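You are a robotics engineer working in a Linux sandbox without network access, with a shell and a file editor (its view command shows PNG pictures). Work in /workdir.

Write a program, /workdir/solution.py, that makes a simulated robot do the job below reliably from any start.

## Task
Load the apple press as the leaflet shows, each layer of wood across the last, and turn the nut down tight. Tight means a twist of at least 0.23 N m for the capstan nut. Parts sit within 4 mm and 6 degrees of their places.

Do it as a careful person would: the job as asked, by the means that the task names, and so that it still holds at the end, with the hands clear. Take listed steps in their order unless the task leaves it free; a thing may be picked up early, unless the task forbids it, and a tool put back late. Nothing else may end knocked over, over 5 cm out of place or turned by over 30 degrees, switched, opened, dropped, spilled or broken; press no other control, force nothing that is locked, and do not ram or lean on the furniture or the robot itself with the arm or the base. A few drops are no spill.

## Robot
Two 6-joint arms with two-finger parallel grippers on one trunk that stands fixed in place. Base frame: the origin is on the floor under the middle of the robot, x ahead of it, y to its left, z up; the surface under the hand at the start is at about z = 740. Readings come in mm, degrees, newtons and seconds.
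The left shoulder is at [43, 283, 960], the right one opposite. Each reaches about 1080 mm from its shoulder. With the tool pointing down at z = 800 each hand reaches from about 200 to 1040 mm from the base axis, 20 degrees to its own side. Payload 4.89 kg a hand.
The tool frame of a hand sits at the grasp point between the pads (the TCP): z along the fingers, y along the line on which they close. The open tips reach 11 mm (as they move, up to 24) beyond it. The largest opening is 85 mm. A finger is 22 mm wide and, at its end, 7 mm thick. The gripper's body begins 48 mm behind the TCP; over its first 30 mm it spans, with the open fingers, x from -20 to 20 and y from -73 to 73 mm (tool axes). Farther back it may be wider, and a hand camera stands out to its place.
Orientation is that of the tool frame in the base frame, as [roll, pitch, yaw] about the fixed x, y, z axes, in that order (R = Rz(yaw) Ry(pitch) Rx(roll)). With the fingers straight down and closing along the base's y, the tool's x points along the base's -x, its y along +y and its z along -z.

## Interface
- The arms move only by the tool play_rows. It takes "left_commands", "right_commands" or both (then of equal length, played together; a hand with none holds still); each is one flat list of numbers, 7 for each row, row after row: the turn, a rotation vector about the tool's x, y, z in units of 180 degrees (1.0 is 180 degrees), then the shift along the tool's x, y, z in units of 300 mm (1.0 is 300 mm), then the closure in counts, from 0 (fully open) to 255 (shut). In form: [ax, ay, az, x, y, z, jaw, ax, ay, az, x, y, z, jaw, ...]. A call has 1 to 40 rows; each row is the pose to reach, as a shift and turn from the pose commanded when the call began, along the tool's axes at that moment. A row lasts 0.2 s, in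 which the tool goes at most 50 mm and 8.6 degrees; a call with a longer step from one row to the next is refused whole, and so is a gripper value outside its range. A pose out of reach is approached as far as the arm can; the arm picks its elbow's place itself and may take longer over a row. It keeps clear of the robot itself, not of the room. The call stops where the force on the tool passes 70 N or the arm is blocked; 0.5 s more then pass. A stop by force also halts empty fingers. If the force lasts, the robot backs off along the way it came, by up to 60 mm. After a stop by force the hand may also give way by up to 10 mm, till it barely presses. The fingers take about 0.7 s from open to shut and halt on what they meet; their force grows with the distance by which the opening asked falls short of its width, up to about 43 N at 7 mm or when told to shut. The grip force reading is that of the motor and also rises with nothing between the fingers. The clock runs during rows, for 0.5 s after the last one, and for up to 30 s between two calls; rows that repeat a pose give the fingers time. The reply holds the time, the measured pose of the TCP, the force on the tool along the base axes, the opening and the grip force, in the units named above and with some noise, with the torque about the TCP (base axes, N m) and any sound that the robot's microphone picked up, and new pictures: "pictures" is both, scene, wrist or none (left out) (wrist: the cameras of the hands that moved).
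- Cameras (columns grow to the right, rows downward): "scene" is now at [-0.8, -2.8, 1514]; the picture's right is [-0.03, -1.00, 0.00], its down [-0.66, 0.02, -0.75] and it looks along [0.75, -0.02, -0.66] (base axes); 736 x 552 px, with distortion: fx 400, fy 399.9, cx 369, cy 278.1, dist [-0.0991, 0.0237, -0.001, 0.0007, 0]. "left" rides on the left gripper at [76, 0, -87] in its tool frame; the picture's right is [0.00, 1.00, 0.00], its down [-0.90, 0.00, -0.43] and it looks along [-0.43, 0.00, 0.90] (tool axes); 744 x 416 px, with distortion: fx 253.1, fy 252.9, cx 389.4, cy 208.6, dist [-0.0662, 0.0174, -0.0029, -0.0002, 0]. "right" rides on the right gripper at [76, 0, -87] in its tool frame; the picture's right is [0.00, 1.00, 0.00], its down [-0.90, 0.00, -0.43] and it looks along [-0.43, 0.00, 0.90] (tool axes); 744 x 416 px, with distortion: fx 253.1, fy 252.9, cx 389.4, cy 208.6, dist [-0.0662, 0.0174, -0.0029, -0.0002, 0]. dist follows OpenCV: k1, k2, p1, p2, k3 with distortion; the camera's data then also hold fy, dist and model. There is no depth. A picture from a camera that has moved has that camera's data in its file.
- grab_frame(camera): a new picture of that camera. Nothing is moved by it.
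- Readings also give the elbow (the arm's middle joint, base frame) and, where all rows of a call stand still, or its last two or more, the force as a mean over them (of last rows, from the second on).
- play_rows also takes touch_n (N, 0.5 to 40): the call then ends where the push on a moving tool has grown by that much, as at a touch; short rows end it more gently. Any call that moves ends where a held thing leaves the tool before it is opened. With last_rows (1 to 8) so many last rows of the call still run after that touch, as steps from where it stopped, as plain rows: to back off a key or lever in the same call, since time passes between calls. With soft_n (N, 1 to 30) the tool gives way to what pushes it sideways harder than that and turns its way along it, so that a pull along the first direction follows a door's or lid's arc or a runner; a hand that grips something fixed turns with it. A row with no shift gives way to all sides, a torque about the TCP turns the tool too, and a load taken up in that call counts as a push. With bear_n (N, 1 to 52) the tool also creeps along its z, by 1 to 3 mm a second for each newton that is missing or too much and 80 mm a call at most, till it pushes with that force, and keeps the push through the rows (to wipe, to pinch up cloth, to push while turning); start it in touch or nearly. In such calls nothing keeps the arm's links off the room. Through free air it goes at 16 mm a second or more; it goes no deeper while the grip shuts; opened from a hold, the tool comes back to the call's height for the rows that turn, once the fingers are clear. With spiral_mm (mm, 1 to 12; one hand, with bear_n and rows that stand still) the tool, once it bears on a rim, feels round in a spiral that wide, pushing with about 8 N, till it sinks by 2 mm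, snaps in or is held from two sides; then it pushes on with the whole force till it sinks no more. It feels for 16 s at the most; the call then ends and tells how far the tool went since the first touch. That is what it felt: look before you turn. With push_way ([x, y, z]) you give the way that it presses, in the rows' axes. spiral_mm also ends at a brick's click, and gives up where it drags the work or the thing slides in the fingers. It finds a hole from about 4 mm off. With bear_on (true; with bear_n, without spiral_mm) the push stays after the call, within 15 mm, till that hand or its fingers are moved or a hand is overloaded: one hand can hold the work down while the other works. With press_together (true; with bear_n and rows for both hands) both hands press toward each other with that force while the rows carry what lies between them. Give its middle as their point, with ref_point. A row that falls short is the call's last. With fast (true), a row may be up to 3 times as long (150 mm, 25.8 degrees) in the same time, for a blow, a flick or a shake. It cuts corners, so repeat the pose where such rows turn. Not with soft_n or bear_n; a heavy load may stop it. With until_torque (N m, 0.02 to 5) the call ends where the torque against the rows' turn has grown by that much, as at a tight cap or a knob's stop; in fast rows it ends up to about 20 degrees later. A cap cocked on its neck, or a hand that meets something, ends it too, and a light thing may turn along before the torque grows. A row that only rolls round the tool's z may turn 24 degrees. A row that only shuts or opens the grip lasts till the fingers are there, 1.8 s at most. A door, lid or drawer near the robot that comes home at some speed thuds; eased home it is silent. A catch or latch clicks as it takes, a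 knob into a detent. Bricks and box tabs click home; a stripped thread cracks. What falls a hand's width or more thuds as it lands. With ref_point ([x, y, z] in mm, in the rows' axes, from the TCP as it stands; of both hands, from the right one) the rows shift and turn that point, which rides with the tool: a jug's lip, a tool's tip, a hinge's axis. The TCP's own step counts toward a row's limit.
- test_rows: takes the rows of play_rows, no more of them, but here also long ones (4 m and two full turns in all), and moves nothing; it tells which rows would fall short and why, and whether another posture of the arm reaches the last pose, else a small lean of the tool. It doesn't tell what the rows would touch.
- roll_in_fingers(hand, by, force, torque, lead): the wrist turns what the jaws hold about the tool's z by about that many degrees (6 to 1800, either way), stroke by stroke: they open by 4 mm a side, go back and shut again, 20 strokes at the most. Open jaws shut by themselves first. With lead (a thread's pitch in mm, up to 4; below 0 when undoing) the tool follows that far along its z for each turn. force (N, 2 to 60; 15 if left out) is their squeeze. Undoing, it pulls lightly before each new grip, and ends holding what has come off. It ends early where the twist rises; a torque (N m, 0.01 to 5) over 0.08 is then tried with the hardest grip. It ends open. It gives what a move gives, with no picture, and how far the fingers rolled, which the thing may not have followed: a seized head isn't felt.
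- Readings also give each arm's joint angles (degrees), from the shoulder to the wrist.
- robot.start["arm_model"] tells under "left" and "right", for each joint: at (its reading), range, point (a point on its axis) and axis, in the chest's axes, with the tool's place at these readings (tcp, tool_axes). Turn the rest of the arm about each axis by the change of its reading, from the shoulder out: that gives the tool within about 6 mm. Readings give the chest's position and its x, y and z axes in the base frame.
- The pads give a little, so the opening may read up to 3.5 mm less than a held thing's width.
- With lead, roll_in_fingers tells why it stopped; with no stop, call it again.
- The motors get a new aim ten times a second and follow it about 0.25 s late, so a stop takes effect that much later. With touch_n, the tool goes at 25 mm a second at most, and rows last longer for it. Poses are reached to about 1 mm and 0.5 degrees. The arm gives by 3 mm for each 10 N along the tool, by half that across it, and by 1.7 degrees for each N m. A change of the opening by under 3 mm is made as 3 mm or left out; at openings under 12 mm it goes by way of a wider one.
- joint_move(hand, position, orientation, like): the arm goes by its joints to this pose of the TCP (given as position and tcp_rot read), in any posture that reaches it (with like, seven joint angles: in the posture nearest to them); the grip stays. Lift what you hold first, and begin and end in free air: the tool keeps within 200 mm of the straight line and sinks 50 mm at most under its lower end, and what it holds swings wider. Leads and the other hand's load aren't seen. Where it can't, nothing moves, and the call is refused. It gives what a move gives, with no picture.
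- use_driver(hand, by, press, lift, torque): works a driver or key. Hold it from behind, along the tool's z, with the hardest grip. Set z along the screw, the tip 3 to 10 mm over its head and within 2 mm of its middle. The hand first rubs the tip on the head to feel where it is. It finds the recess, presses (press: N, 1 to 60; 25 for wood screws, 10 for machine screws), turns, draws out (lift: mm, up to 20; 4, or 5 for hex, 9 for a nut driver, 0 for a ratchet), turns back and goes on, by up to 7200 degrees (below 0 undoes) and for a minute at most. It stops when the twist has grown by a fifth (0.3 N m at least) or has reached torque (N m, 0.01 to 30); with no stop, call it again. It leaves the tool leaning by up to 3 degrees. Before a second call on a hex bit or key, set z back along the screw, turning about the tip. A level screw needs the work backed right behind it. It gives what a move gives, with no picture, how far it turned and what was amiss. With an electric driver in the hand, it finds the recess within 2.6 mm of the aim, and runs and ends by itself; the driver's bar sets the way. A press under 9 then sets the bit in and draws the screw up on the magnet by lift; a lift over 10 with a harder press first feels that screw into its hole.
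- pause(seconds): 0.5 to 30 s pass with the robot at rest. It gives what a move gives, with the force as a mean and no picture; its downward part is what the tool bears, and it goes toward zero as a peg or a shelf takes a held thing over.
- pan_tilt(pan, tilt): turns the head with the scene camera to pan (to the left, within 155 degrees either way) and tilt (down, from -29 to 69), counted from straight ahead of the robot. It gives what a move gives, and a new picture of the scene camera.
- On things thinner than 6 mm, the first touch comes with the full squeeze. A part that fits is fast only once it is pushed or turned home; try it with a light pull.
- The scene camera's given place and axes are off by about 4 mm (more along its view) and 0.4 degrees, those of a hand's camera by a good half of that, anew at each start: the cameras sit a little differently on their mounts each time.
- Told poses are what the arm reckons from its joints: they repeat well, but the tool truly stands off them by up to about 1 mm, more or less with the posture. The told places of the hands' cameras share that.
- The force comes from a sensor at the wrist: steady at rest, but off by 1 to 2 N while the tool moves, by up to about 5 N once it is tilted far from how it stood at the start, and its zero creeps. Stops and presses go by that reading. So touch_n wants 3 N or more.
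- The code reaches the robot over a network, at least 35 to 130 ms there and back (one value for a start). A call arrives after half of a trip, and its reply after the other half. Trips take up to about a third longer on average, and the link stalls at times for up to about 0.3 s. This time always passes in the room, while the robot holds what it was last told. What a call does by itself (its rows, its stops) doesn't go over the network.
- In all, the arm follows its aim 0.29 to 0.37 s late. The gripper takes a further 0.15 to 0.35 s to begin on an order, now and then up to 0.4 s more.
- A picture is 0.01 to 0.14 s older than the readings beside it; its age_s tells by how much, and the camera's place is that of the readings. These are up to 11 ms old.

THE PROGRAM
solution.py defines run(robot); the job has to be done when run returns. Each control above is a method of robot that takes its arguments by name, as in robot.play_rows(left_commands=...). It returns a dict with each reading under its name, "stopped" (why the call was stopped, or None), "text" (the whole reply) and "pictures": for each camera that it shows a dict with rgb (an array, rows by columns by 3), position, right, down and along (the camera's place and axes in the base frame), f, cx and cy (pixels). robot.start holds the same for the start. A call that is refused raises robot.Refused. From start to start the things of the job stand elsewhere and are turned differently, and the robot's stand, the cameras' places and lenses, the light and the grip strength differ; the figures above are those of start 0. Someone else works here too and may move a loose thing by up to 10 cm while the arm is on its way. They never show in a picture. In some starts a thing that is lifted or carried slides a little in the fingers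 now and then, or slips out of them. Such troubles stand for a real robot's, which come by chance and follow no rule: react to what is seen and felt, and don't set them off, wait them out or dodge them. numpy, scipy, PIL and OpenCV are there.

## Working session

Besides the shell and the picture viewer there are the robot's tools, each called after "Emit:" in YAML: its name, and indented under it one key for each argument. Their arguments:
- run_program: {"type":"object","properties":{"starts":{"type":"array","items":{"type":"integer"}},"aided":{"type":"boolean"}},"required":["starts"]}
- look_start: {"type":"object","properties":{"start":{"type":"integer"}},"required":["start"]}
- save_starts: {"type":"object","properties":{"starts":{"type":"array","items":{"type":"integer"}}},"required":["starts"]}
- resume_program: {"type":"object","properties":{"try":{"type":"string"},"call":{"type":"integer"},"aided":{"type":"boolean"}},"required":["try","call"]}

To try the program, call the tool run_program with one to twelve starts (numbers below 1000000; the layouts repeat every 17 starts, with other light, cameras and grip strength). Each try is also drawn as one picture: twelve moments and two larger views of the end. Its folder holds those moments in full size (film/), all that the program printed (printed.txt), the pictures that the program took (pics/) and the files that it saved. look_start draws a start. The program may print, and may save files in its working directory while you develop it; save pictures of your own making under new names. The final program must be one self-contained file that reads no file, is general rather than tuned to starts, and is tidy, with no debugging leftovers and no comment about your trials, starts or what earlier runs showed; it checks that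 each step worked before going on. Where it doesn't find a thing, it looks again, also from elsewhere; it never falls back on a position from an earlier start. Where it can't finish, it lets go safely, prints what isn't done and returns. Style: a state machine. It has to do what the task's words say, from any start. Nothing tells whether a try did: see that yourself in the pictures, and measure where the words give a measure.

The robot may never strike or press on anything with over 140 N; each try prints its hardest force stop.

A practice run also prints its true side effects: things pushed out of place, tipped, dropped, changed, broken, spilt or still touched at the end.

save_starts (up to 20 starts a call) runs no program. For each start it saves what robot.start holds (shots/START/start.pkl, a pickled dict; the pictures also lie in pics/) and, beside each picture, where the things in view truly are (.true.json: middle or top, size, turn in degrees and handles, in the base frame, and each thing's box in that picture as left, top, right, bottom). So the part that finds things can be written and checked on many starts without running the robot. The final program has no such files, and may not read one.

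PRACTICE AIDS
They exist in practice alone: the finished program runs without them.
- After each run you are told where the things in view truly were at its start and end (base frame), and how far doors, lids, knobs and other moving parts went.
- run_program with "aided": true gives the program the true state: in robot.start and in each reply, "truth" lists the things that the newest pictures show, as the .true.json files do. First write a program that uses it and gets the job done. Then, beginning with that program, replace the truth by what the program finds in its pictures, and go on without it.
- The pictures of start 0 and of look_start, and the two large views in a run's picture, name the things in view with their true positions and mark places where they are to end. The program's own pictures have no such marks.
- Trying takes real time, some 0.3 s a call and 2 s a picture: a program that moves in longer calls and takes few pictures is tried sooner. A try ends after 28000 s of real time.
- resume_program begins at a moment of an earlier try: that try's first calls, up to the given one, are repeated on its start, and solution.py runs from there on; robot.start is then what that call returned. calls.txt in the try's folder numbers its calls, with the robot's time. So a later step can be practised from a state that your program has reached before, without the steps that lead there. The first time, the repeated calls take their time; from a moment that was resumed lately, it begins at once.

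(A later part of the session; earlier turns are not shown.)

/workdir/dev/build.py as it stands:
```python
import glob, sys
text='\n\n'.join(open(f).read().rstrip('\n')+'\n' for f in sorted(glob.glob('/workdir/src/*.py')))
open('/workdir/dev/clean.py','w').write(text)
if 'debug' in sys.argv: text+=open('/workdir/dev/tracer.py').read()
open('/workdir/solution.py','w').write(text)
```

```bash
cd /workdir && cat src/60_plan.py
```

```text
# ---------------------------------------------------------------------------------------------
# Planning: grips, routes and places to look from
# ---------------------------------------------------------------------------------------------

STANDOFF = 85.0
WITHDRAW = 32.0
PUSH_RUN_UP = 8.0
OVER_PARTS = TABLE + 125
OVER_SPINDLE = TABLE + PAN.height


@dataclass(eq=False)
class Grip:
    """The tool's pose in a part's frame, the part's width there, and the opening to come with.

    askew: how far the pads stand off the part's faces. release: the pose, seen from its place,
    in which the part is let go.
    """
    pose: np.ndarray
    width: float
    opening: float
    cost: float
    askew: float
    release: np.ndarray


def pinches(frame, width, cost, leans=(0,), gaps=(16, 8), rolls=(0, -8, 8, -15, 15), release=shift()):
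    """Grips with the fingertips no lower than the frame's origin, closing along its y."""
    for lean, gap, roll, flip in itertools.product(leans, gaps, rolls, (0, 180)):
        lift = 11 * math.sin(math.radians(abs(lean))) + width / 4 * math.sin(math.radians(abs(roll)))
        tips = frame @ shift(z=lift) @ turn(Y, lean) @ turn(X, roll) @ turn(Z, flip)
        yield Grip(tips @ DOWN @ shift(z=-fingertip(width)), width, width + gap,
                   cost + (lean / 20) ** 2 + 2 * (gap < gaps[0]) + 1.2 * abs(roll), abs(roll), release)


def tipped(angle, y, z=0.0):
    """Tipped about a line along x."""
    return shift(0, y, z) @ turn(X, angle) @ shift(0, -y, -z)


@lru_cache(None)
def grips_for(shape, toppled=False):
    """A bag is let go tipped, so that the finger in its hole keeps off the spindle. A toppled part
    is let go tipped so far that it falls upright."""
    leans = (0, -12, 12, -22, 22, -32, 32)
    spun = [turn(Z, spin) for spin in range(0, 360, 15)]
    kinds = {
        BEAM: (pinches(inverse(BEAM.on_side) @ shift(x, 0, 21), 20, (x / 15) ** 2, leans,
                       release=tipped(45, -17)) for x in range(-30, 31, 10)),
        NUT: [pinches(inverse(NUT.on_side) @ shift(z=19), 30, 0, leans[:5], release=tipped(35, -15))]
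    } if toppled else {
        BAG: (pinches(spin @ shift(0, 41, 14) @ turn(X, -18), 48, 0, gaps=(12,), rolls=(0,),
                      release=spin @ shift(0, 2.5, 1.5) @ tipped(-11, 55.5, 8) @ inverse(spin))
              for spin in spun),
        CAGE: (pinches(turn(Z, slat * CAGE.period) @ shift(72, 0, 69) @ turn(Z, 90), 11, 0,
                       gaps=(17,), rolls=(0, -8, 8)) for slat in range(22)),
        BOARD: (pinches(shift(x, 32, 12), 16, (x / 25) ** 2, leans) for x in range(-30, 31, 6)),
        BLOCK: (pinches(shift(x, 0, z), 22, (x / 25) ** 2 + z / 5, leans)
                for x in range(-36, 37, 9) for z in (4, 9)),
        BEAM: (pinches(shift(x, 0, z), 34, (x / 15) ** 2 + z / 5, leans)
               for x in range(-30, 31, 10) for z in (3.5, 8)),
        WASHER: (pinches(spin @ shift(-lean / 3, 0, 2.5), 42, abs(lean) / 5, (lean,), (14, 7), (0,))
                 for spin in spun[:12] for lean in (0, -7, 7, -13, 13)),
        NUT: (pinches(turn(Z, spin) @ shift(z=5), 31, (spin / 20) ** 2, leans[:5], rolls=(0, -8, 8))
              for spin in (0, -14, 14, -28, 28))}
    return [grip for kind in kinds[shape] for grip in kind]


def lookalikes(shape, pose):
    """The poses in which a part would count as lying at this one."""
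    period = 20 if shape in (WASHER, NUT) else shape.period
    return [pose @ turn(Z, k * period) for k in range(round(360 / period))]


def gaps_along(arm, poses, points, things):
    """How near the tool's points and the arm's links come to the table and to each thing."""
    poses = np.array(poses)
    points, links = carry(poses, points), arm.posture(poses)[2]
    gaps = [points[..., 2].min() - TABLE]
    for thing in things:
        gap = min(clearance(points, [thing], 30).min(),
                  clearance(links, [thing], 30 + LINK_RADIUS).min() - LINK_RADIUS)
        gaps.append(max(gap, 2) if thing.shape is CLOTH else gap - 3 * (thing.shape is LEAFLET))
    return np.array(gaps)


def crowding(arm, poses, width, things):
    """The cost of taking the hand through these poses; infinite if it would touch something."""
    gaps = gaps_along(arm, poses, hand_points(round(width)), things)
    return np.inf if gaps.min() < 0.3 else np.maximum(10 / (gaps + 0.5) - 0.5, 0).sum()


def picking_cost(arm, thing, grip, things):
    tool = thing.pose @ grip.pose
    way_in = [backed(tool, distance) for distance in (0, 12, 30, 55)]
    way_out = [raised(tool, height) for height in (0, 20, 50)]
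    return (crowding(arm, way_in, grip.opening, things)
            + crowding(arm, way_out, grip.width, [other for other in things if other is not thing]))


def placing_cost(arm, tool, width, things):
    way = [raised(tool, height) for height in (0, 12, 25, 40, 60, 85)]
    way += [raised(backed(tool, WITHDRAW), height) for height in (0, 30, 60)]
    return crowding(arm, way + [backed(tool, WITHDRAW / 2)], width + 5, things)


@dataclass(eq=False)
class Transfer:
    """Which arm takes which thing by which grip, and where the thing is set down."""
    arm: Arm
    thing: Thing
    grip: Grip
    target: np.ndarray
    cost: float = 0.0


def plan_transfer(arms, thing, targets, clear_height, things, shunned):
    """The cheapest way to bring the thing to one of the targets, coming down from clear_height."""
    if not targets:
        return None
    grips = grips_for(thing.shape, thing.toppled)
    picks = thing.pose @ np.array([grip.pose for grip in grips])
    places = np.array(targets)[:, None] @ np.array([grip.release @ grip.pose for grip in grips])
    hovers = raised(places, clear_height - targets[0][2, 3])
    grip_costs = np.array([grip.cost + 4 * shunned.count(grip) for grip in grips])
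    costs = np.array([grip_costs + arm.strain(picks) + 0.15 * arm.strain(raised(picks, 50))
                      + 0.15 * arm.strain(backed(picks, 45))
                      + 0.3 * arm.strain(places) + arm.strain(hovers) for arm in arms])
    others = [other for other in things if other is not thing]
    pick = lru_cache(None)(lambda a, g: picking_cost(arms[a], thing, grips[g], things))
    best, tried = None, 0
    for flat in np.argsort(costs, axis=None):
        a, t, g = np.unravel_index(flat, costs.shape)
        limit = best.cost if best else np.inf
        if costs[a, t, g] >= limit or tried + pick.cache_info().currsize > (300 if best else 2500):
            break
        cost = costs[a, t, g] + pick(a, g)
        if cost < limit:
            tried += 1
            cost += placing_cost(arms[a], places[t, g], grips[g].width, others)
        if cost < limit:
            best = Transfer(arms[a], thing, grips[g], targets[t] @ grips[g].release, cost)
    return best


def resting_places(shape, things):
    """Poses on free patches of the slates, those that both arms reach most easily first."""
    others = [thing for thing in things if thing.shape is not SLATE]
    inset = np.linspace(-1, 1, 7) * (135 - shape.radius)
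    spots = [slate.pose @ shift(x, y, SLATE.height) for slate in things if slate.shape is SLATE
             for x in inset for y in inset]
    free = [spot for spot in spots
            if clearance(raised(spot, 8)[None, :3, 3], others, 200)[0] > shape.radius + 20]
    free.sort(key=lambda spot: spot[0, 3] + abs(spot[1, 3]))
    return [spot @ turn(Z, yaw) @ shift(*-shape.middle[:2])
            for spot in free[::4][:4] for yaw in range(0, 360, 30)]


@dataclass(eq=False)
class Push:
    """A level stroke of the shut fingers against a thing."""
    thing: Thing
    start: np.ndarray
    end: np.ndarray
    cost: float
    arm: Arm = None


def centring_pushes(bag, centre):
    """Pushes that bring a bag to the centre."""
    x, y, _ = bag.middle - centre
    side = shift(*centre[:2], bag.pose[2, 3]) @ turn(Z, math.degrees(math.atan2(y, x)))
    for (lean, radius), flip in itertools.product(((18, 70.3), (8, 72.3), (0, 74.3)), (90, 270)):
        end = backed(side @ shift(radius, 0, 13) @ turn(Y, lean) @ turn(Z, flip) @ DOWN, fingertip(0))
        yield Push(bag, shift(*(math.hypot(x, y) + PUSH_RUN_UP) * side[:3, 0]) @ end, end, -lean / 4)


def freeing_pushes(thing, things):
    """Pushes that bring a hemmed-in part out into the open."""
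    others = [other for other in things if other is not thing]
    tall = [other for other in others if other.shape is not SLATE]
    low, high = thing.points[:, 2].min(), thing.points[:, 2].max()
    points = np.vstack([thing.points, thing.points * (1, 1, 0) + (TABLE + 36) * Z])  # not under the pan
    at_first = min(clearance(points, others, 0).min(), 0)
    for heading, distance in itertools.product(range(0, 360, 20), (35, 65)):
        frame = shift(*thing.middle[:2]) @ turn(Z, heading)
        way = points + np.linspace(0, distance, 7)[1:, None, None] * frame[:3, 0]
        if clearance(way, others, 0).min() < at_first - 3 or way[..., 0].min() < AREA[0][0] + 70:
            continue
        local = carry(inverse(frame), points)
        rear = local[abs(local[:, 1]) < 14, 0].min()
        cost = 40 - clearance(way[-1], tall, 40).min() + distance / 20
        for z, (yaw, back) in itertools.product({low + 4, max(low + 4, high - 10)},
                                                ((0, 15), (0, 21), (90, 12))):
            for grip in pinches(frame @ shift(rear - back, 0, z) @ turn(Z, yaw), 0, cost,
                                (0, -15, 15, -30, 30), gaps=(0,), rolls=(0,)):
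                end = shift(*(distance + PUSH_RUN_UP) * frame[:3, 0]) @ grip.pose
                yield Push(thing, grip.pose, end, grip.cost)


def plan_push(arms, pushes, things):
    """The cheapest of the pushes for which there is room, or None."""
    pushes, best = list(pushes), None
    if not pushes:
        return None
    starts, ends = np.array([(push.start, push.end) for push in pushes]).swapaxes(0, 1)
    costs = np.array([arm.strain(starts) + arm.strain(raised(starts, 70)) + arm.strain(ends)
                      + apart(arm.pose, starts[0]) / 200 + [push.cost for push in pushes]
                      for arm in arms])
    for flat in np.argsort(costs, axis=None):
        a, k = np.unravel_index(flat, costs.shape)
        push, limit = pushes[k], best.cost if best else np.inf
        if costs[a, k] >= limit:
            break
        cost = costs[a, k] + crowding(arms[a], [raised(push.start, z) for z in (0, 20, 45, 70)], 0, things)
        if cost < limit:
            cost += crowding(arms[a], glide(push.start, push.end, 20), 0,
                             [other for other in things if other is not push.thing])
        if cost < limit:
            best = Push(push.thing, push.start, push.end, cost, arms[a])
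    return best


def plan_stroke(arms, nut, things, wanted):
    """The arm, grip and angle with which the nut can be turned farthest clockwise in one go."""
    grips = [grip for grip in grips_for(NUT) if not grip.askew]
    angles = np.arange(-5, wanted + 10, 5)
    tools = (nut.pose @ np.array([turn(Z, -angle) for angle in angles]))[None] \
        @ np.array([grip.pose for grip in grips])[:, None]
    options = []
    for arm in arms:
        strains, rolls = arm.strain(tools), arm.posture(tools)[1]
        fine = np.isfinite(strains) & (abs(np.diff(rolls, prepend=rolls[:, :1])) < 90)
        fine &= np.isfinite(arm.strain(backed(tools, WITHDRAW)))
        for grip, count, strain in zip(grips, np.cumprod(fine, 1).sum(1), strains[:, 1]):
            if count > 6:
                cost = 25 * grip.cost + 2 * strain + apart(arm.pose, nut.pose) / 5 - angles[count - 2]
                options.append((cost, arm, grip, angles[count - 2]))
    for _, arm, grip, angle in sorted(options, key=lambda option: option[0]):
        if picking_cost(arm, nut, grip, things) < 20:
            return arm, grip, angle
    raise Setback('the nut cannot be reached')


def plan_route(arm, goal, things, load=None):
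    """Poses that lead the hand, and its load (a thing in the tool frame), round everything."""
    widths = [arm.width] if load else [arm.width, arm.opening]
    points = np.vstack([hand_points(round(width))[::3] for width in widths]
                       + ([load.points[::2]] if load else []))
    ends = [arm.pose, goal]
    at_ends = np.minimum(*(gaps_along(arm, [end], points, things) for end in ends))
    lowest = [carry(end, points)[:, 2].min() for end in ends]
    floor = OVER_PARTS if apart(*ends) > 120 else min(lowest)
    ways = itertools.product((0, 60, 130, 200), (0, 50, 110, 170), (0, 30), (0, 40))
    for inward, extra, about_tool, long_way in sorted(ways, key=sum):
        corners = [shift(*inward * arm.homeward(end)) @ raised(end, max(floor + extra - low, 0))
                   for end, low in zip(ends, lowest)]
        legs = [(arm.pose, corners[0], False), (*corners, long_way), (corners[1], goal, False)]
        axis = goal[:3, 2] if about_tool else Z
        poses = [pose for a, b, far_round in legs if far_round or not np.allclose(a, b)
                 for pose in glide(a, b, 30 if load else 45, 8, axis, far_round) + [b]] or [goal]
        if arm.can_follow(poses) and all(gaps_along(arm, poses, points, things)
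                                         >= np.minimum(at_ends - 3, 22)):
            return poses
    raise Setback(f'no free way for the {arm.side} arm')


def plan_lookout(arms, point, distance, things, earlier=()):
    """An arm and a pose from which its camera sees the point, from another side than earlier views."""
    aim = shift(*-np.array([76 - 0.33 * distance, 0, -87 + 0.94 * distance]))
    poses = np.array([shift(*point) @ turn(Z, yaw) @ turn(Y, lean) @ turn(X, roll) @ DOWN @ aim
                      for yaw in range(0, 360, 20) for lean in (0, -12, 12, -24, 24)
                      for roll in (0, -15, 15)])
    eyes = carry(poses, np.array([[76.0, 0, -87]]))[:, 0]
    sights = unit(eyes - point)
    common = 6 * (1 + poses[:, 2, 2]) + 8 * (1 - sights[:, 2])
    for view in earlier:
        common += 6 * np.exp(20 * (sights @ unit(view.pose[:3, 3] - point) - 1))
    costs = np.array([common + arm.strain(poses) + np.linalg.norm(poses[:, :3, 3] - arm.pose[:3, 3], axis=1) / 400
                      + abs(arm.posture(poses)[1] - arm.posture(arm.pose)[1]) / 200 for arm in arms])
    for flat in np.argsort(costs, axis=None)[:np.isfinite(costs).sum()]:
        a, k = np.unravel_index(flat, costs.shape)
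        if gaps_along(arms[a], [poses[k]], hand_points(round(OPEN)), things).min() > 20:
            return arms[a], poses[k]
    raise Setback('no place to look from')
```

```bash
cd /workdir && sed -n 1,350p src/70_job.py
```

```text
# ---------------------------------------------------------------------------------------------
# The job
# ---------------------------------------------------------------------------------------------

SEARCH_ORDER = (CAGE, BAG, NUT, BOARD, BEAM, BLOCK, WASHER)
BEAM_FROM_SPOUT = 135.0
NUT_SEAT, NUT_ON_TIP, THREAD_PITCH = 181.0, 193.0, 2.0
SEATED, TIGHT = 0.13, 0.34
MOST_ATTEMPTS, MOST_STROKES = 20, 45
AWKWARD = 35.0
ARRIVED = {BAG: (4, 8, 1, 14), WASHER: (3, 14, 1, 15)}  # the misfit at which it may be let go


@dataclass(eq=False)
class Place:
    """Where a part belongs: about the spindle, with x along the beam and z from the table."""
    layer: int
    shape: Shape
    pose: np.ndarray


PLACES = [
    Place(1, BAG, shift(z=40)),
    Place(2, BAG, shift(z=73)),
    Place(3, CAGE, shift(z=40)),
    Place(4, BOARD, shift(0, 0.5, 106)),
    Place(4, BOARD, shift(0, -0.5, 106) @ turn(Z, 180)),
    Place(5, BLOCK, shift(30, 0, 132) @ turn(Z, 90)),
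    Place(5, BLOCK, shift(-30, 0, 132) @ turn(Z, 90)),
    Place(6, BEAM, shift(z=154)),
    Place(7, WASHER, shift(z=174)),
    Place(8, NUT, shift(z=NUT_ON_TIP))]


class State(Enum):
    SURVEY = auto()
    CHOOSE = auto()
    APPROACH = auto()
    GRASP = auto()
    CARRY = auto()
    LOWER = auto()
    RELEASE = auto()
    CHECK = auto()
    CENTRE = auto()
    FREE = auto()
    SET_ASIDE = auto()
    SCREW = auto()
    TIGHTEN = auto()
    RECOVER = auto()
    SEARCH = auto()
    FINISH = auto()
    DONE = auto()


def misfit(thing, pose):
    """How far a thing is from a pose: across, in height, in turn and in tilt."""
    local = inverse(pose) @ thing.pose
    offset = carry(local, thing.shape.middle[None])[0] - thing.shape.middle
    twist = wrapped(yaw_of(local), thing.shape.period) if thing.shape in (BOARD, BLOCK, BEAM) else 0
    return np.array([math.hypot(*offset[:2]), abs(offset[2]), abs(twist), tilt_of(local)])


class Scene:
    """What is known of the table: the press, the parts in their places, loose parts, the rest."""

    def __init__(self):
        self.pan = self.spout = None
        self.stack, self.loose, self.fixtures = {}, [], []

    @property
    def things(self):
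        press = [self.pan, self.spout] if self.pan else []
        return [*press, *self.stack.values(), *self.loose, *self.fixtures]

    @property
    def frame(self):
        """The frame of PLACES."""
        return shift(*self.pan.pose[:3, 3]) @ turn(Z, yaw_of(self.spout.pose) + BEAM_FROM_SPOUT)

    @property
    def open_places(self):
        """The empty places of the lowest layer that has any."""
        empty = [place for place in PLACES if place not in self.stack]
        return [place for place in empty if place.layer == empty[0].layer]

    @property
    def strays(self):
        """The loose parts on the press, the uppermost first."""
        return sorted((thing for thing in self.loose if self.in_press(thing.middle)),
                      key=lambda thing: -thing.middle[2])

    def missing(self, shape):
        return (sum(place.shape is shape and place not in self.stack for place in PLACES)
                - sum(thing.shape is shape for thing in self.loose))

    def in_press(self, point):
        return self.pan is not None and math.dist(point[:2], self.pan.middle[:2]) < 110

    def lies_at(self, thing, place, lenient):
        across, high, twist, tilt = misfit(thing, self.frame @ place.pose)
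        if place.shape is NUT:
            high = span(thing.pose[2, 3] - self.pan.pose[2, 3], NUT_SEAT, NUT_ON_TIP)
        if lenient or place.shape in (WASHER, NUT):
            return across < 3.5 and high < 5 and twist < 5 and tilt < 6
        return across < (3 if place.shape is BEAM else 2) and high < 4 and twist < 3 and tilt < 4

    def admit(self, lenient):
        """Count a loose part that lies at an open place as stacked. True if there was one."""
        for place, thing in itertools.product(self.open_places, self.loose):
            if thing.shape is place.shape and self.lies_at(thing, place, lenient):
                self.loose.remove(thing)
                self.stack[place] = thing
                print(f'The {thing.shape.name} is in its place.')
                return True
        return False

    def in_sight(self, thing, views):
        """Whether the views show enough of the thing's outline to judge it by."""
        return any(len(trace.points) > 0.6 * len(outline(thing, trace.view.pose[:3, 3])[0])
                   for trace in traces_of(thing, best_views(thing, views, 3), self.things, 1))

    def has_gone(self, thing, views):
        return (self.in_sight(thing, views)
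                and fit(thing, best_views(thing, views, 3), self.things, CLOSE).match < 0.33)

    def review_stack(self, views):
        """Count a part that has left its place, and all over it, as loose. True if none has."""
        for place, thing in self.stack.items():
            if self.in_sight(thing, views):
                seen = fit(thing, best_views(thing, views, 3), self.things, CLOSE)
                if seen.match < 0.33 or not self.lies_at(seen, place, lenient=True):
                    self.loose += [self.stack.pop(other) for other in list(self.stack)
                                   if other is place or other.layer > place.layer]
                    return False
        return True

    def follow_press(self, views, hidden_by=()):
        """Measure the pan again, and make the views agree on it. False if it is not there."""
        fits = {view: fit(self.pan, [view], [*self.things, *hidden_by], (2, 2, 0.05, 0.02, 0.02, 0.02))
                for view in best_views(self.pan, views, 3)}
        moves = {view: (pan.middle - self.pan.middle) * (1, 1, 0)
                 for view, pan in fits.items() if pan.match > 0.42}
        if 2 * len(moves) < max(len(fits), 1):
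            return False
        mean = sum(moves.values()) / len(moves)
        self.move_press(shift(*mean))
        for view, move in moves.items():
            view.drift += mean - move
        return True

    def move_press(self, motion):
        for thing in [self.pan, self.spout, *self.stack.values(), *self.strays]:
            thing.pose = motion @ thing.pose

    def find_press(self, views):
        pan = find_pan(views)
        spout = find_spout(pan, views)
        if self.pan is None:
            self.pan, self.spout = pan, spout
        elif abs(yaw_of(spout.pose @ inverse(self.spout.pose))) > 3:
            self.move_press(spout.pose @ inverse(self.spout.pose))
        else:
            self.move_press(shift(*(spout.pose - self.spout.pose)[:2, 3]))

    def find_parts(self, views, spot=None):
        """Measure the loose parts that the views show, and search for those that are missing.

        If the views are of one spot, a part elsewhere is given up only when it has plainly gone.
        """
        for thing in list(self.loose):
            near = spot is None or math.dist(thing.middle[:2], spot[:2]) < 60
            if near or self.in_sight(thing, views):
                self.loose.remove(thing)
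                seen = judged(fit(thing, best_views(thing, views, 3), self.things, LYING), self.things)
                self.loose += [seen] if is_real(seen) else [] if near or seen.match < 0.33 else [thing]
        plan = Plan(views, *(AREA if spot is None else (spot[:2] - 220, spot[:2] + 220)))
        tops = sorted(thing.points[:, 2].max() for thing in self.stack.values())[-1:]
        for shape in SEARCH_ORDER:
            rests = [(shift(z=TABLE + 5), LYING)]
            rests += [(shift(z=z), TUMBLED) for z in (TABLE + 18, TABLE + 42, *tops)]
            if shape.on_side is not None:
                rests.insert(1, (raised(shape.on_side, TABLE + 5), TUMBLED))
            if self.missing(shape) > 0:
                self.loose += plan.find(shape, self.missing(shape), self.things, rests)

    def measure(self, thing, views, spread):
        """The thing as the views show it; lying level on the table or a slate if that fits as well."""
        seen = fit(thing, views, self.things, spread)
        base = min((TABLE, TABLE + SLATE.height), key=lambda z: abs(z - seen.pose[2, 3]))
        if tilt_of(seen.pose) > 3.5 or abs(base - seen.pose[2, 3]) > 2.5:
            return seen
        level = Thing(thing.shape, shift(*seen.pose[:2, 3], base) @ turn(Z, yaw_of(seen.pose)))
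        level = fit(level, views, [other for other in self.things if other is not thing], LEVEL)
        return level if level.match > seen.match - 0.04 else seen

    def find_fixtures(self, overview, views):
        self.fixtures = []
        self.fixtures += Plan(views, *AREA).find(SLATE, 2, self.things)
        self.fixtures += find_rails(self.fixtures, views, self.things)
        self.fixtures += find_leaflet(overview, views, self.things)
        self.fixtures += find_cloth([overview, *views], self.things)


class Job:
    """Each state is the method of its name, which returns the next state."""

    def __init__(self, robot):
        self.robot, self.scene = robot, Scene()
        self.arms = [Arm(robot, 'left'), Arm(robot, 'right')]
        self.transfer = self.push = self.place = self.load = self.suspect = None
        self.state, self.shunned = State.SURVEY, []
        self.attempts = self.retries = self.sweeps = self.strokes = self.most_stacked = 0
        self.tight = False

    def run(self):
        while self.state is not State.DONE:
            try:
                self.state = getattr(self, self.state.name.lower())()
            except Setback as setback:
                print(f'{self.state.name.lower()}: {setback}')
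                self.attempts += 1
                self.state = State.RECOVER if self.attempts < MOST_ATTEMPTS + 4 else State.FINISH

    # Moving and looking

    def travel(self, arm, goal, opening=OPEN):
        """Take an arm to the goal through free air, with the other arm out of the way."""
        if arm is not self.arm:
            self.travel(self.arm, self.arm.home)
            self.arm = arm
        things, opening = self.scene.things, 0 if self.load else opening
        cramped = opening > arm.opening and gaps_along(
            arm, [arm.pose], hand_points(round(opening)), things).min() < 8
        if not cramped:
            arm.opening = opening
        arm.play(plan_route(arm, goal, things, self.load))
        if cramped:
            arm.grip(opening)

    def look_at(self, point, distance, count=1, arms=None, earlier=()):
        views = []
        for _ in range(count):
            arm, pose = plan_lookout(arms or self.arms, point, distance, self.scene.things,
                                     [*earlier, *views])
            self.travel(arm, pose)
            views.append(arm.look())
        return views

    def sweep(self):
        """Views of the whole table from both hands; each sweep looks from other places."""
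        back, inward, yaw = 70 * (self.sweeps % 3), 60 * (self.sweeps % 2), 40 * (self.sweeps % 3)
        self.sweeps += 1
        views = []
        for arm in self.arms:
            for x, y in ((520, 430), (520, 150), (680, 150), (800, 150), (800, 430), (680, 430)):
                lean = turn(Y, -14 if x > 700 else 0) @ turn(Z, arm.sign * yaw)
                pose = shift(x - back, arm.sign * (y - inward), TABLE + 315) @ lean @ DOWN
                if np.isfinite(arm.strain(pose)):
                    self.travel(arm, pose)
                    views.append(arm.look())
        return views

    def lift(self, height):
        if height > 1 and self.arm.feel(raised(self.arm.pose, height), touch=15):
            raise Setback(f'the {self.load.shape.name} is caught')

    def lift_clear(self):
        """Lift the held part off the table, or off the spindle."""
        level = OVER_SPINDLE + 8 if self.scene.in_press(self.held.middle) else TABLE + 45
        self.lift(level - self.held.points[:, 2].min())

    def let_go(self):
        self.load = None
        self.arm.grip(self.arm.width + 5)
        self.arm.move(backed(self.arm.pose, WITHDRAW), step=6)
        self.rise()

    def rise(self):
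        """Lift the empty hand, as far as it reaches, until its fingers are over the parts."""
        arm = self.arm
        level = OVER_SPINDLE + 8 if self.scene.in_press(arm.pose[:3, 3]) else OVER_PARTS
        height = level - carry(arm.pose, hand_points(round(arm.width)))[:, 2].min()
        way = glide(arm.pose, raised(arm.pose, height), 15) if height > 1 else []
        way = list(itertools.takewhile(lambda pose: arm.posture(pose)[0] < FULL_STRETCH, way))
        arm.play(way + way[-1:])

    # The held part

    @property
    def held(self):
        return Thing(self.load.shape, self.arm.pose @ self.load.pose)

    def measure_load(self, view):
        """See where the held part sits: as it was, slid down between the pads, or shifted at will."""
        tool, askew, best = self.arm.pose, self.transfer.grip.askew, None
        pads, level = shift(*tool[:3, 3] + 12 * tool[:3, 2]), unit(np.cross(tool[:3, 1], Z))
        pads[:3, :3] = np.c_[level, tool[:3, 1], np.cross(level, tool[:3, 1])]
        for spread, gain in (((0.7, 0.7, 0.7, 1.5 + askew, 3, 2), 0),
                             ((0.5, 0.7, 6, 2 + askew, 10, 2), 0.04),
                             ((8, 2, 8, 4 + askew, 12, 5), 0.1)):
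            seen = fit(self.held, [view], self.scene.things, spread, pads, tries=3000)
            best = seen if best is None or seen.match > best.match + gain else best
        if best.match < 0.33:
            raise Setback(f'the {best.shape.name} is not seen in the fingers')
        self.load = Thing(best.shape, inverse(tool) @ best.pose)
        return best

    def aim(self):
        """The tool pose that puts the held part on its target, as level as there is room for."""
        load, grip = self.load, self.transfer.grip
        target = shift(*self.scene.pan.pose[:3, 3]) @ self.transfer.target
        planned = target @ grip.pose @ load.pose
        if load.shape is BAG:
            wanted, coming = (Thing(BAG, pose).points[:, 2].min() for pose in (target, planned))
            return raised(target @ grip.pose, max(wanted - coming, 0))
        if load.shape is WASHER:
            target = target @ turn(Z, yaw_of(inverse(target) @ planned))
        slant = turn_vector(inverse(target) @ planned)
        for share in (0, 0.5):
            tool = target @ turn(slant * (1, 1, 0), share) @ inverse(load.pose)
            if np.isfinite(placing_cost(self.arm, raised(tool, 3), grip.width, self.scene.things)):
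                return tool
        raise Setback(f'the {load.shape.name} has slid too far in the fingers')

    def hover(self):
        """The pose over the spindle from which the held part is let down."""
        tool = self.aim()
        lowest = carry(tool, self.load.points)[:, 2].min()
        poses = [raised(tool, OVER_SPINDLE + gap - lowest) for gap in (28, 20, 14, 9, 5)]
        return next((pose for pose in poses if self.arm.strain(pose) < 5), poses[-1])

    # States: finding the parts

    def survey(self):
        """Look over the whole table, and correct the hand cameras by the pan."""
        for arm in self.arms[::-1]:
            self.travel(arm, arm.home)
        overview = View(self.robot.pan_tilt(pan=0, tilt=42)['pictures']['scene'], np.zeros(9))
        views = self.sweep()
        if not self.scene.pan:
            pan = find_pan(views)
            for arm, spread in zip(self.arms, (STANDING, FIXED)):
                calibrate(arm.error, [view for view in views if view.error is arm.error], pan, spread)
        self.scene.find_press(views)
        self.scene.review_stack(views)
        self.scene.find_parts(views)
        self.scene.find_fixtures(overview, views)
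        return self.all_found()
```

```bash
cd /workdir && sed -n 351,700p src/70_job.py; cat dev/tracer.py
```

```text
    def search(self):
        """Look afresh at the press and round the spot where something was amiss."""
        scene, spot, self.suspect = self.scene, np.r_[self.suspect[:2], TABLE + 30], None
        views = self.look_at(spot, 340, count=3)
        if not scene.in_press(spot):
            views += self.look_at(scene.pan.middle, 260)
        if not scene.follow_press(views):
            scene.find_press(views)
        scene.find_parts(views, spot)
        if not scene.review_stack(views):
            scene.find_parts(views, scene.pan.middle)
        return self.all_found()

    def all_found(self):
        for shape in SEARCH_ORDER:
            if self.scene.missing(shape) > 0:
                raise Setback(f'a {shape.name} is not found')
        return State.CHOOSE

    def choose(self):
        """Count what lies in its place, then decide what to move next."""
        scene = self.scene
        while scene.admit(lenient=self.attempts > 2):
            if len(scene.stack) > self.most_stacked:
                self.most_stacked, self.attempts, self.shunned = len(scene.stack), 0, []
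        places, self.attempts = scene.open_places, self.attempts + 1
        if not places:
            return State.SCREW
        if self.attempts > MOST_ATTEMPTS:
            return State.FINISH
        strays, things = scene.strays, scene.things
        parts = strays or [part for part in scene.loose if part.shape is places[0].shape]
        if len(strays) > 1 or parts[0].shape is not places[0].shape or parts[0].toppled:
            self.transfer, self.place = self.plan_aside(parts[0]), None
        elif strays and parts[0].shape is BAG and self.attempts < 8 and all(
                misfit(parts[0], scene.frame @ places[0].pose) < (14, 4, 1, 5)):
            self.push = plan_push(self.arms, centring_pushes(parts[0], scene.pan.middle), things)
            if self.push:
                self.place = places[0]
                return State.CENTRE
            self.plan_placing(parts, places)
        else:
            self.plan_placing(parts, places)
        part = self.transfer.thing if self.transfer else parts[0]
        if not strays and self.is_hemmed_in():
            self.push = plan_push(self.arms, freeing_pushes(part, things), things)
            if self.push:
                return State.FREE
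        for other in scene.loose:
            if not self.transfer and other is not part and other.distance(part.points).min() < 25:
                self.transfer, self.place = self.plan_aside(other), None
        if not self.transfer:
            raise Setback(f'no way is found to take the {part.shape.name}')
        return State.APPROACH

    def is_hemmed_in(self):
        """Whether the planned grip is too tight a fit; each failed attempt lowers the bar."""
        plan = self.transfer
        return not plan or (picking_cost(plan.arm, plan.thing, plan.grip, self.scene.things)
                            > max(26 - 2 * self.attempts, 12))

    def plan_aside(self, part):
        spots = resting_places(part.shape, self.scene.things)
        return plan_transfer(self.arms, part, spots, TABLE + 60, self.scene.things, self.shunned)

    def plan_placing(self, parts, places):
        """Plan a transfer into the press or, if none is good, to a spot that is handier."""
        scene = self.scene
        plans = {(i, j): plan_transfer(self.arms, part, lookalikes(part.shape, scene.frame @ place.pose),
                                       OVER_SPINDLE + 10, scene.things, self.shunned)
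                 for i, part in enumerate(parts) for j, place in enumerate(places)}
        costs = {pair: min(plan.cost, AWKWARD) if plan else AWKWARD for pair, plan in plans.items()}
        i, j = min(costs, key=lambda pair: 1.01 * costs[pair] + costs.get((1 - pair[0], 1 - pair[1]), 0))
        self.transfer, self.place = plans[i, j], places[j]
        detour = costs[i, j] >= AWKWARD and self.plan_aside(parts[i])
        if detour and (not self.transfer or detour.cost + 10 < self.transfer.cost):
            self.transfer, self.place = detour, None
        elif self.transfer:
            self.transfer.target = shift(*-scene.pan.pose[:3, 3]) @ self.transfer.target

    # States: moving a part

    def approach(self):
        """Come to the part and see that it and its neighbours still lie as they did."""
        scene, arm, thing, grip = self.scene, self.transfer.arm, self.transfer.thing, self.transfer.grip
        self.suspect = thing.middle
        hover = backed(thing.pose @ grip.pose, STANDOFF)
        if np.isfinite(arm.strain(hover)) and crowding(arm, [hover], OPEN, scene.things) < 1:
            self.travel(arm, hover)
            views = [arm.look()]
        else:
            views = self.look_at(thing.middle, 220, arms=[arm])
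        seen = scene.measure(thing, views, (2.5, 2.5, 1.5, 2, 2, 3))
        others = [other for other in scene.things if other is not thing]
        if judged(seen, others).match < thing.shape.least - 0.06 or math.dist(seen.middle, thing.middle) > 4:
            raise Setback(f'the {thing.shape.name} is not where it was')
        for other in scene.loose:
            if apart(other.pose, thing.pose) < 260 and scene.has_gone(other, views):
                self.suspect = other.middle
                raise Setback(f'a {other.shape.name} is not where it was')
        if math.dist(seen.middle, thing.middle) < 1.5:
            seen = scene.measure(thing, thing.views + views, (2, 2, 2, 3, 3, 2))
        thing.pose, thing.views = seen.pose, seen.views
        self.shunned.append(grip)
        if not np.isfinite(picking_cost(arm, thing, grip, scene.things)):
            return State.CHOOSE
        return State.GRASP

    def grasp(self):
        arm, thing, grip = self.transfer.arm, self.transfer.thing, self.transfer.grip
        tool = thing.pose @ grip.pose
        self.travel(arm, backed(tool, 45), grip.opening)
        arm.grip(grip.opening)
        if arm.feel(tool) and apart(arm.pose, tool) > 2.5:
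            raise Setback(f'the fingers met something on the way to the {thing.shape.name}')
        if thing.shape is WASHER:
            self.feel_for_ground(tool, grip)
        arm.grip(0)
        if abs(arm.width - grip.width) > 3.5 + grip.askew / 4:
            raise Setback(f'the {thing.shape.name} is not between the fingers')
        self.scene.loose.remove(thing)
        self.load, self.retries = Thing(thing.shape, inverse(arm.pose) @ thing.pose), 0
        self.lift_clear()
        return State.CARRY if self.place else State.SET_ASIDE

    def feel_for_ground(self, tool, grip):
        """Bring the fingers to where, once shut, they just clear what a thin part lies on."""
        growth = fingertip(grip.width) - fingertip(grip.opening)
        self.arm.feel(backed(tool, -growth - 3.5), step=1, touch=4)
        self.arm.move(backed(self.arm.pose, growth + 1))

    def carry(self):
        """Bring the part over the spindle, and see it and the pan in one picture."""
        arm, hover = self.arm, self.hover()
        if math.dist(arm.pose[:2, 3], hover[:2, 3]) > 40:
            self.travel(arm, shift(*(self.load.shape.radius + 30) * arm.homeward(hover)) @ hover)
            self.measure_load(arm.look())
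        hover = self.hover()
        arm.move(raised(arm.pose, max(hover[2, 3] - arm.pose[2, 3], 0)))
        if arm.feel(hover):
            raise Setback(f'the {self.load.shape.name} met something over the press')
        view = arm.look()
        if not self.scene.follow_press([view], [self.measure_load(view)]):
            raise Setback('the pan is not where it was')
        return State.LOWER

    def lower(self):
        """Let the part down by touch, and set it right if it did not arrive as it should."""
        arm, shape = self.arm, self.load.shape
        for _ in range(4):
            tool = self.aim()
            part = tool @ self.load.pose
            outside = shift(*1.5 * (shape is BOARD) * part[:3, 1]) @ tool
            height, tip = arm.pose[2, 3] - tool[2, 3], OVER_SPINDLE - part[2, 3]
            arm.move(raised(outside, height), step=5)
            stages = [(outside, tip + 2, 5), (outside, tip - 8, 2), (outside, 6, 5), (tool, -3, 2)]
            for way, level, step in stages:
                if -4 < level < height - 1 and arm.feel(raised(way, level), step):
                    break
            if all(misfit(self.measure_load(arm.look()), part) < ARRIVED.get(shape, (1.6, 3, 2.5, 5))):
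                return State.RELEASE
            self.lift(5)
        raise Setback(f'the {shape.name} does not go down')

    def release(self):
        self.scene.loose.append(self.held)
        self.suspect = self.held.middle
        self.let_go()
        return State.CHECK

    def check(self):
        """See where the part came to lie, and that those under it have stayed in their places."""
        scene, thing, views = self.scene, self.scene.strays[0], []
        thing.pose = shift(*thing.pose[:2, 3], (scene.frame @ self.place.pose)[2, 3]) \
            @ turn(Z, yaw_of(thing.pose))
        for spread in ((3, 3, 0.5, 1, 1, 3), (5, 5, 3, 4, 4, 6)):
            views += self.look_at(scene.pan.middle + 60 * Z, 230, arms=[self.arm], earlier=views)
            if not scene.follow_press(views):
                raise Setback('the pan is not where it was')
            seen = fit(thing, views, scene.things, spread)
            if seen.match > 0.45 and (thing.shape is BAG or scene.lies_at(seen, self.place, False)):
                break
        thing.pose, thing.views = seen.pose, views
        if seen.match < 0.4:
            raise Setback(f'the {thing.shape.name} is not seen at its place')
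        if not scene.review_stack(views):
            raise Setback('a part has left its place')
        return State.CHOOSE

    def push_part(self):
        """Carry out the planned push, unless the fingers do not get down behind the part."""
        arm, part, start, end = self.push.arm, self.push.thing, self.push.start, self.push.end
        way, self.suspect = unit((end - start)[:3, 3]), part.middle
        self.travel(arm, raised(start, 70), 0)
        arm.grip(0)
        if not arm.feel(start) or apart(arm.pose, start) < 2.5:
            arm.feel(end, step=2, touch=12)
            part.pose = shift(*max(apart(arm.pose, start) - PUSH_RUN_UP, 0) * way) @ part.pose
            arm.move(shift(*-6 * way) @ arm.pose, step=5)
        self.rise()

    def centre(self):
        """Push a bag to the middle of the press."""
        self.push_part()
        return State.CHECK

    def free(self):
        """Push a hemmed-in part out into the open, and look for it afresh."""
        part = self.push.thing
        self.suspect = part.middle
        if self.scene.has_gone(part, self.look_at(part.middle, 220, arms=[self.push.arm])):
            raise Setback(f'the {part.shape.name} is not where it was')
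        self.push_part()
        self.suspect = part.middle
        return State.SEARCH

    def set_aside(self):
        """Put the held part down on a free patch, by touch, and look for it afresh."""
        arm, load, things = self.arm, self.load, self.scene.things
        spots = resting_places(load.shape, things)
        tools = [spot @ self.transfer.grip.release @ inverse(load.pose) for spot in spots]
        spots.append(self.transfer.thing.pose)
        tools.append(spots[-1] @ inverse(load.pose))
        costs = [arm.strain(tool) + arm.strain(raised(tool, 50)) + AWKWARD * (tool is tools[-1])
                 + placing_cost(arm, raised(tool, 3), arm.width, things) for tool in tools]
        spot = spots[np.argmin(costs)]
        self.travel(arm, raised(tools[np.argmin(costs)], 50))
        self.put_down()
        self.scene.loose.append(Thing(load.shape, spot))
        self.suspect = spot[:3, 3]
        return State.SEARCH

    def put_down(self):
        """Lower the held part straight down until it meets something, and let it go."""
        self.arm.feel(raised(self.arm.pose, TABLE + 20 - self.arm.pose[2, 3]), step=2.5)
        self.let_go()

    # States: the nut

    @property
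    def nut(self):
        return self.scene.stack[PLACES[-1]]

    def grip_nut(self, wanted):
        """Take the nut for a stroke of up to the wanted angle. Gives the angle that is free."""
        scene, nut, self.suspect = self.scene, self.nut, self.nut.middle
        arm, grip, angle = plan_stroke(self.arms, nut, scene.things, wanted)
        self.travel(arm, backed(nut.pose @ grip.pose, WITHDRAW + 4), grip.opening)
        views, others = [arm.look()], [thing for thing in scene.things if thing is not nut]
        scene.follow_press(views)
        seen = max((fit(Thing(NUT, nut.pose @ turn(Z, lag)), views, others, (0.5, 0.5, 2, 1, 1, 5))
                    for lag in (0, 14, 28, 42)), key=lambda seen: seen.match)
        if seen.match < 0.4:
            raise Setback('the nut is not seen on the spindle')
        nut.pose = shift(*scene.pan.pose[:2, 3], seen.pose[2, 3]) @ turn(Z, yaw_of(seen.pose))
        tool = nut.pose @ grip.pose
        arm.move(backed(tool, WITHDRAW))
        if arm.feel(tool) and apart(arm.pose, tool) > 2.5:
            raise Setback('the fingers met something on the way to the nut')
        arm.idle_torque = arm.torque_about(scene.pan.middle)
        arm.grip(0)
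        if abs(arm.width - grip.width) > 3.5:
            raise Setback('the nut is not between the fingers')
        return angle

    def turn_nut(self, angle, press=0.0, rests=0, **options):
        """Turn the gripped nut clockwise about the spindle, following the thread down."""
        arm, start = self.arm, self.arm.pose
        steps = np.linspace(0, angle, math.ceil(angle / 7.5) + 1)[1:].tolist() + [angle] * rests
        stopped = arm.play([nudged(start, np.r_[0, 0, -press - THREAD_PITCH * step / 360, 0, 0, -step],
                                   self.scene.pan.middle) for step in steps], **options)
        sunk = THREAD_PITCH * angle / 360 * (not stopped)
        self.nut.pose = raised(self.nut.pose, -sunk) @ turn(Z, yaw_of(arm.pose @ inverse(start)))
        return stopped

    def screw(self):
        """One stroke of the nut on its way down."""
        self.strokes += 1
        if self.strokes > MOST_STROKES:
            return State.FINISH
        angle = self.grip_nut(335)
        height = self.nut.pose[2, 3] - self.scene.pan.pose[2, 3]
        stopped = self.turn_nut(angle, press=1.2 * (height > NUT_ON_TIP - 3), until_torque=SEATED)
        self.let_go()
        return State.TIGHTEN if stopped and height < NUT_SEAT + 5 else State.SCREW

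    def tighten(self):
        """Turn on in small steps until the twist that remains at rest is high enough."""
        free_angle = self.grip_nut(120)
        for _ in range(int(free_angle / 4)):
            self.turn_nut(4, rests=5)
            twist = self.arm.torque_about(self.scene.pan.middle) - self.arm.idle_torque
            if twist >= TIGHT:
                self.tight = True
                print(f'The nut is tight, at {twist:.2f} N m.')
                break
        self.let_go()
        return State.FINISH if self.tight else State.SCREW

    # States: setbacks and the end

    def recover(self):
        """Come clear after a setback: try again with what is still held, or look what happened."""
        arm = self.arm
        if self.load and arm.width > 4:
            self.lift_clear()
            self.retries += 1
            again = self.place and self.retries < 2 and self.attempts < MOST_ATTEMPTS
            return State.CARRY if again else State.SET_ASIDE
        if self.load:
            self.suspect, self.load = self.held.middle, None
        if arm.width < OPEN - 5:
            self.let_go()
        if self.tight or self.attempts > MOST_ATTEMPTS:
            return State.FINISH
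        return State.SURVEY if self.suspect is None else State.SEARCH

    def finish(self):
        with suppress(Setback):
            if self.load:
                self.put_down()
        for arm in (self.arm, *self.arms):
            with suppress(Setback):
                self.travel(arm, arm.home)
        if not self.tight:
            left = [f'placing a {place.shape.name}' for place in PLACES if place not in self.scene.stack]
            print('Not done:', ', '.join(left + ['tightening the nut']))
        return State.DONE


def run(robot):
    Job(robot).run()


# ---- development tracer (appended by dev/build.py debug; never in the final file) ----
import os as _os, pickle as _pickle, time as _time, traceback as _tb, io as _io
_log = open('log.txt', 'w', buffering=1)
_S = dict(calls=0, truth=None, fresh=False, t=0.0)
def say(*a): print(*a, file=_log)
def _r(v, n=1): return np.round(np.asarray(v, float), n).tolist()
def _pose(p): return f'{_r(p[:3, 3])} yaw {yaw_of(p):.1f} tilt {tilt_of(p):.1f}'
_NAMES = {'apple press pan': 'pan', 'slatted cage': 'cage', 'pomace bag': 'bag', 'half-moon board': 'half-moon board',
          'press block': 'block', 'cross beam': 'beam', 'iron washer': 'washer', 'capstan nut': 'nut'}
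def _vs(thing):
    ts = [t for t in _S['truth'] or [] if _NAMES.get(t['name']) == thing.shape.name]
    if not ts: return ''
    c = carry(thing.pose, np.array([[0, 31.5 if thing.shape is BOARD else 0, thing.shape.height / 2]]))[0]
    t = min(ts, key=lambda t: np.linalg.norm(c - t['centre']))
    yaw = t['yaw'] + (90 if thing.shape is BLOCK else 0)
    dy = wrapped(yaw_of(thing.pose) - yaw, thing.shape.period) if thing.shape in (BOARD, BLOCK, BEAM, NUT) else 0
    return f" | ERR {_r(c - t['centre'])} dyaw {dy:.1f} true tilt {t['tilt']}"
_MODE = open('/workdir/dev/mode.txt').read().split()
_dropped = set()
def _dropping(f, kw):
    """Practice of the recovery: lets each part fall once on its way to the press."""
    job = _S.get('job'); key = next(k for k in kw if 'commands' in k); rows = np.reshape(kw[key], (-1, 7))
    if 'drop' not in _MODE or not job or job.state is not State.CARRY or not job.load or len(job.scene.stack) in _dropped or len(rows) < 6 or 'touch_n' in kw:
        return f(**kw)
    _dropped.add(len(job.scene.stack))
    rnd = np.random.default_rng(int(abs(job.arm.pose[:3, 3].sum()) * 1000))
    k = int(rnd.integers(0, min(7, len(rows) - 3)) if rnd.random() < 0.7 else rnd.integers(0, len(rows) - 3))
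    rows = rows[:k + 5].copy(); rows[k:, 6] = 255 * (1 - min(job.arm.width + (12 if job.load.shape in (BAG, CAGE) else 7), OPEN) / OPEN)
    f(**{**kw, key: rows.ravel().tolist()}); _S['calls'] += 1
    r = dict(f(**{key: [0, 0, 0, 0, 0, 0, 255] * 2, 'pictures': 'none'}))
    r['stopped'] = f'TEST DROP of {job.load.shape.name} at row {k}'
    return r
class _Robot:
    def __init__(s, robot): s._r = robot; s.start = robot.start; s.Refused = robot.Refused
    def __getattr__(s, name):
        f = getattr(s._r, name)
        def call(**kw):
            _S['calls'] += 1
            try: r = _dropping(f, kw) if name == 'play_rows' else f(**kw)
            except s.Refused as e:
                say(f"  #{_S['calls']} {name} REFUSED {e}"); raise
            if r.get('pictures') and 'truth' in r: _S['truth'] = r['truth']['things'] if isinstance(r['truth'], dict) else r['truth']
            for _cam, _pic in (r.get('pictures') or {}).items():
                _d = {k: (np.asarray(v).tolist() if k != 'model' else v) for k, v in _pic.items() if k != 'rgb'}
                _d['jpg'] = cv2.imencode('.jpg', _pic['rgb'][..., 2::-1], [1, 96, cv2.IMWRITE_JPEG_SAMPLING_FACTOR, cv2.IMWRITE_JPEG_SAMPLING_FACTOR_444])[1].tobytes()
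                _d.update(truth=_S['truth'], camera=_cam, width=_S.get('w' + _cam, 85))
                _pickle.dump(_d, open(f"view_{_S['calls']:04d}.pkl", 'wb'))
            for _h in ('left', 'right'):
                if _h + '_grip_width' in r: _S['w' + _h] = r[_h + '_grip_width']
            side = next((h for h in ('left', 'right') if h + '_commands' in kw or kw.get('camera') == h or kw.get('hand') == h), None)
            opts = {k: v for k, v in kw.items() if 'commands' not in k and k != 'pictures'}
            n = len(kw.get(f'{side}_commands', [])) // 7
            line = f"  #{_S['calls']} t{r.get('t', 0):.0f} {name[:4]} {n or ''} {opts or ''}"
            if side and name != 'grab_frame':
                line += f" {side[0]} {r[side + '_position']} {r[side + '_tcp_rot']} w{r[side + '_grip_width']} F{r.get(side + '_mean force', r[side + '_wrist_force'])} T{r[side + '_torque']}"
            extra = [l for l in r['text'].split('\n') if not l.startswith(('t:', 'left_', 'right_', 'chest', 'head', 'left joint', 'right joint', 'picture', 'truth', 'stops so far')) and l.strip()]
            if name != 'grab_frame' and extra: line += ' !! ' + ' / '.join(extra)[:300]
            say(line)
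            return r
        return call
_fit = fit
def fit(thing, views, others, spread, *a, **k):
    out = _fit(thing, views, others, spread, *a, **k)
    import sys
    caller = sys._getframe(1).f_code.co_name
    if caller == 'find_parts' or not caller.startswith(('find', '<', 'fits')) or sys._getframe(2).f_code.co_name in ('follow_press', 'grip_nut'):
        say(f'    fit[{caller}] {thing.shape.name} n{len(views)} m{out.match:.2f} moved {_r(out.middle - thing.middle)} {_pose(out.pose)}{_vs(out)}')
    return out
_SHAPES = {v.name: v for v in list(globals().values()) if isinstance(v, Shape)}
class _P(_pickle.Pickler):
    def persistent_id(s, o):
        if isinstance(o, Shape): return ('shape', o.name)
        if isinstance(o, View): return ('view',)
        if isinstance(o, Place): return ('place', PLACES.index(o))
        if isinstance(o, _Robot): return ('robot',)
        if isinstance(o, State): return ('state', o.name)
        if type(o).__name__ in ('Thing', 'Arm', 'Grip', 'Transfer', 'Scene', 'Push') and id(o) not in s.busy:
            return None
    def reducer_override(s, o):
        if isinstance(o, type) and o.__name__ in ('Thing', 'Arm', 'Grip', 'Transfer', 'Scene', 'Push'):
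            return (str, ('class:' + o.__name__,))
        if type(o).__name__ in ('Thing', 'Arm', 'Grip', 'Transfer', 'Scene', 'Push'):
            import types
            return (types.SimpleNamespace, (), dict(vars(o), _cls=type(o).__name__))
        return NotImplemented
def _snapshot(job, state):
    with open(f"state_{_S['calls']:04d}_{state.name}.pkl", 'wb') as f:
        p = _P(f); p.busy = set(); p.dump((dict(vars(job)), state))
def _restore(path, robot):
    class U(_pickle.Unpickler):
        def persistent_load(s, k):
            return {'shape': lambda: _SHAPES[k[1]], 'view': lambda: None, 'place': lambda: PLACES[k[1]], 'robot': lambda: robot, 'state': lambda: State[k[1]]}[k[0]]()
    fields, state = U(open(path, 'rb')).load()
    seen = {}
    def conv(o):
        if id(o) in seen: return seen[id(o)]
        if hasattr(o, '_cls'):
            new = seen[id(o)] = object.__new__(globals()[o._cls])
            for k, v in vars(o).items():
                if k != '_cls': setattr(new, k, [] if k == 'views' else conv(v))
            return new
        if isinstance(o, list): return [conv(x) for x in o]
        if isinstance(o, tuple): return tuple(conv(x) for x in o)
        if isinstance(o, dict): return {k: conv(x) for k, x in o.items()}
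        return o
    return conv(fields), state
def _wrap(state):
    inner = getattr(Job, state.name.lower())
    def method(self):
        c0 = _time.process_time()
        if state is State.SCREW and 'noscrew' in _MODE: return State.FINISH
        say(f"== {state.name} at call {_S['calls']}")
        if state.name in ('CHOOSE', 'CARRY', 'CHECK', 'SCREW', 'TIGHTEN', 'RECOVER', 'SEARCH', 'APPROACH', 'SET_ASIDE', 'SURVEY'):
            try: _snapshot(self, state)
            except Exception as e: say('snapshot failed', repr(e))
        try: out = inner(self)
        except Setback as e:
            say('** SETBACK', e); raise
        if state.name in ('SURVEY', 'SEARCH'):
            say('   mounts', [_r(a.error, 2) for a in self.arms])
            for t in self.scene.things: say(f'   have {t.shape.name} m{t.match:.2f} {_pose(t.pose)}{_vs(t)}')
        if state.name == 'CHOOSE' and out is State.APPROACH:
            t = self.transfer
            say(f'   plan {t.thing.shape.name} {t.arm.side} cost {t.cost:.1f} place {self.place and PLACES.index(self.place)} grip at {_r(t.grip.pose[:3, 3])} lean {180 - tilt_of(t.grip.pose):.0f} askew {t.grip.askew} open {t.grip.opening}')
        if state.name == 'CHOOSE' and out in (State.FREE, State.CENTRE):
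            say(f'   push {self.push.thing.shape.name} {self.push.arm.side} cost {self.push.cost:.1f} {_r(self.push.start[:3, 3])} -> {_r(self.push.end[:3, 3])} lean {180 - tilt_of(self.push.start):.0f}')
        if _time.process_time() - c0 > 3: say(f'   cpu {_time.process_time() - c0:.0f} s')
        return out
    setattr(Job, state.name.lower(), method)
for _state in State:
    if _state is not State.DONE: _wrap(_state)
def run(robot):
    robot = _Robot(robot)
    try:
        if robot.start.get('t', 0) > 0:
            path = open('/workdir/dev/resume.txt').read().strip()
            fields, state = _restore(path, robot)
            _S['calls'] = int(_os.path.basename(path).split('_')[1])
            robot.start = dict(_pickle.load(open('/workdir/shots/0/start.pkl', 'rb')), **robot.start)
            job = _S['job'] = Job(robot); vars(job).update(fields); job.state = state
            job.run()
        else:
            _S['job'] = Job(robot); _S['job'].run()
    except Exception:
        say(_tb.format_exc()); raise
```

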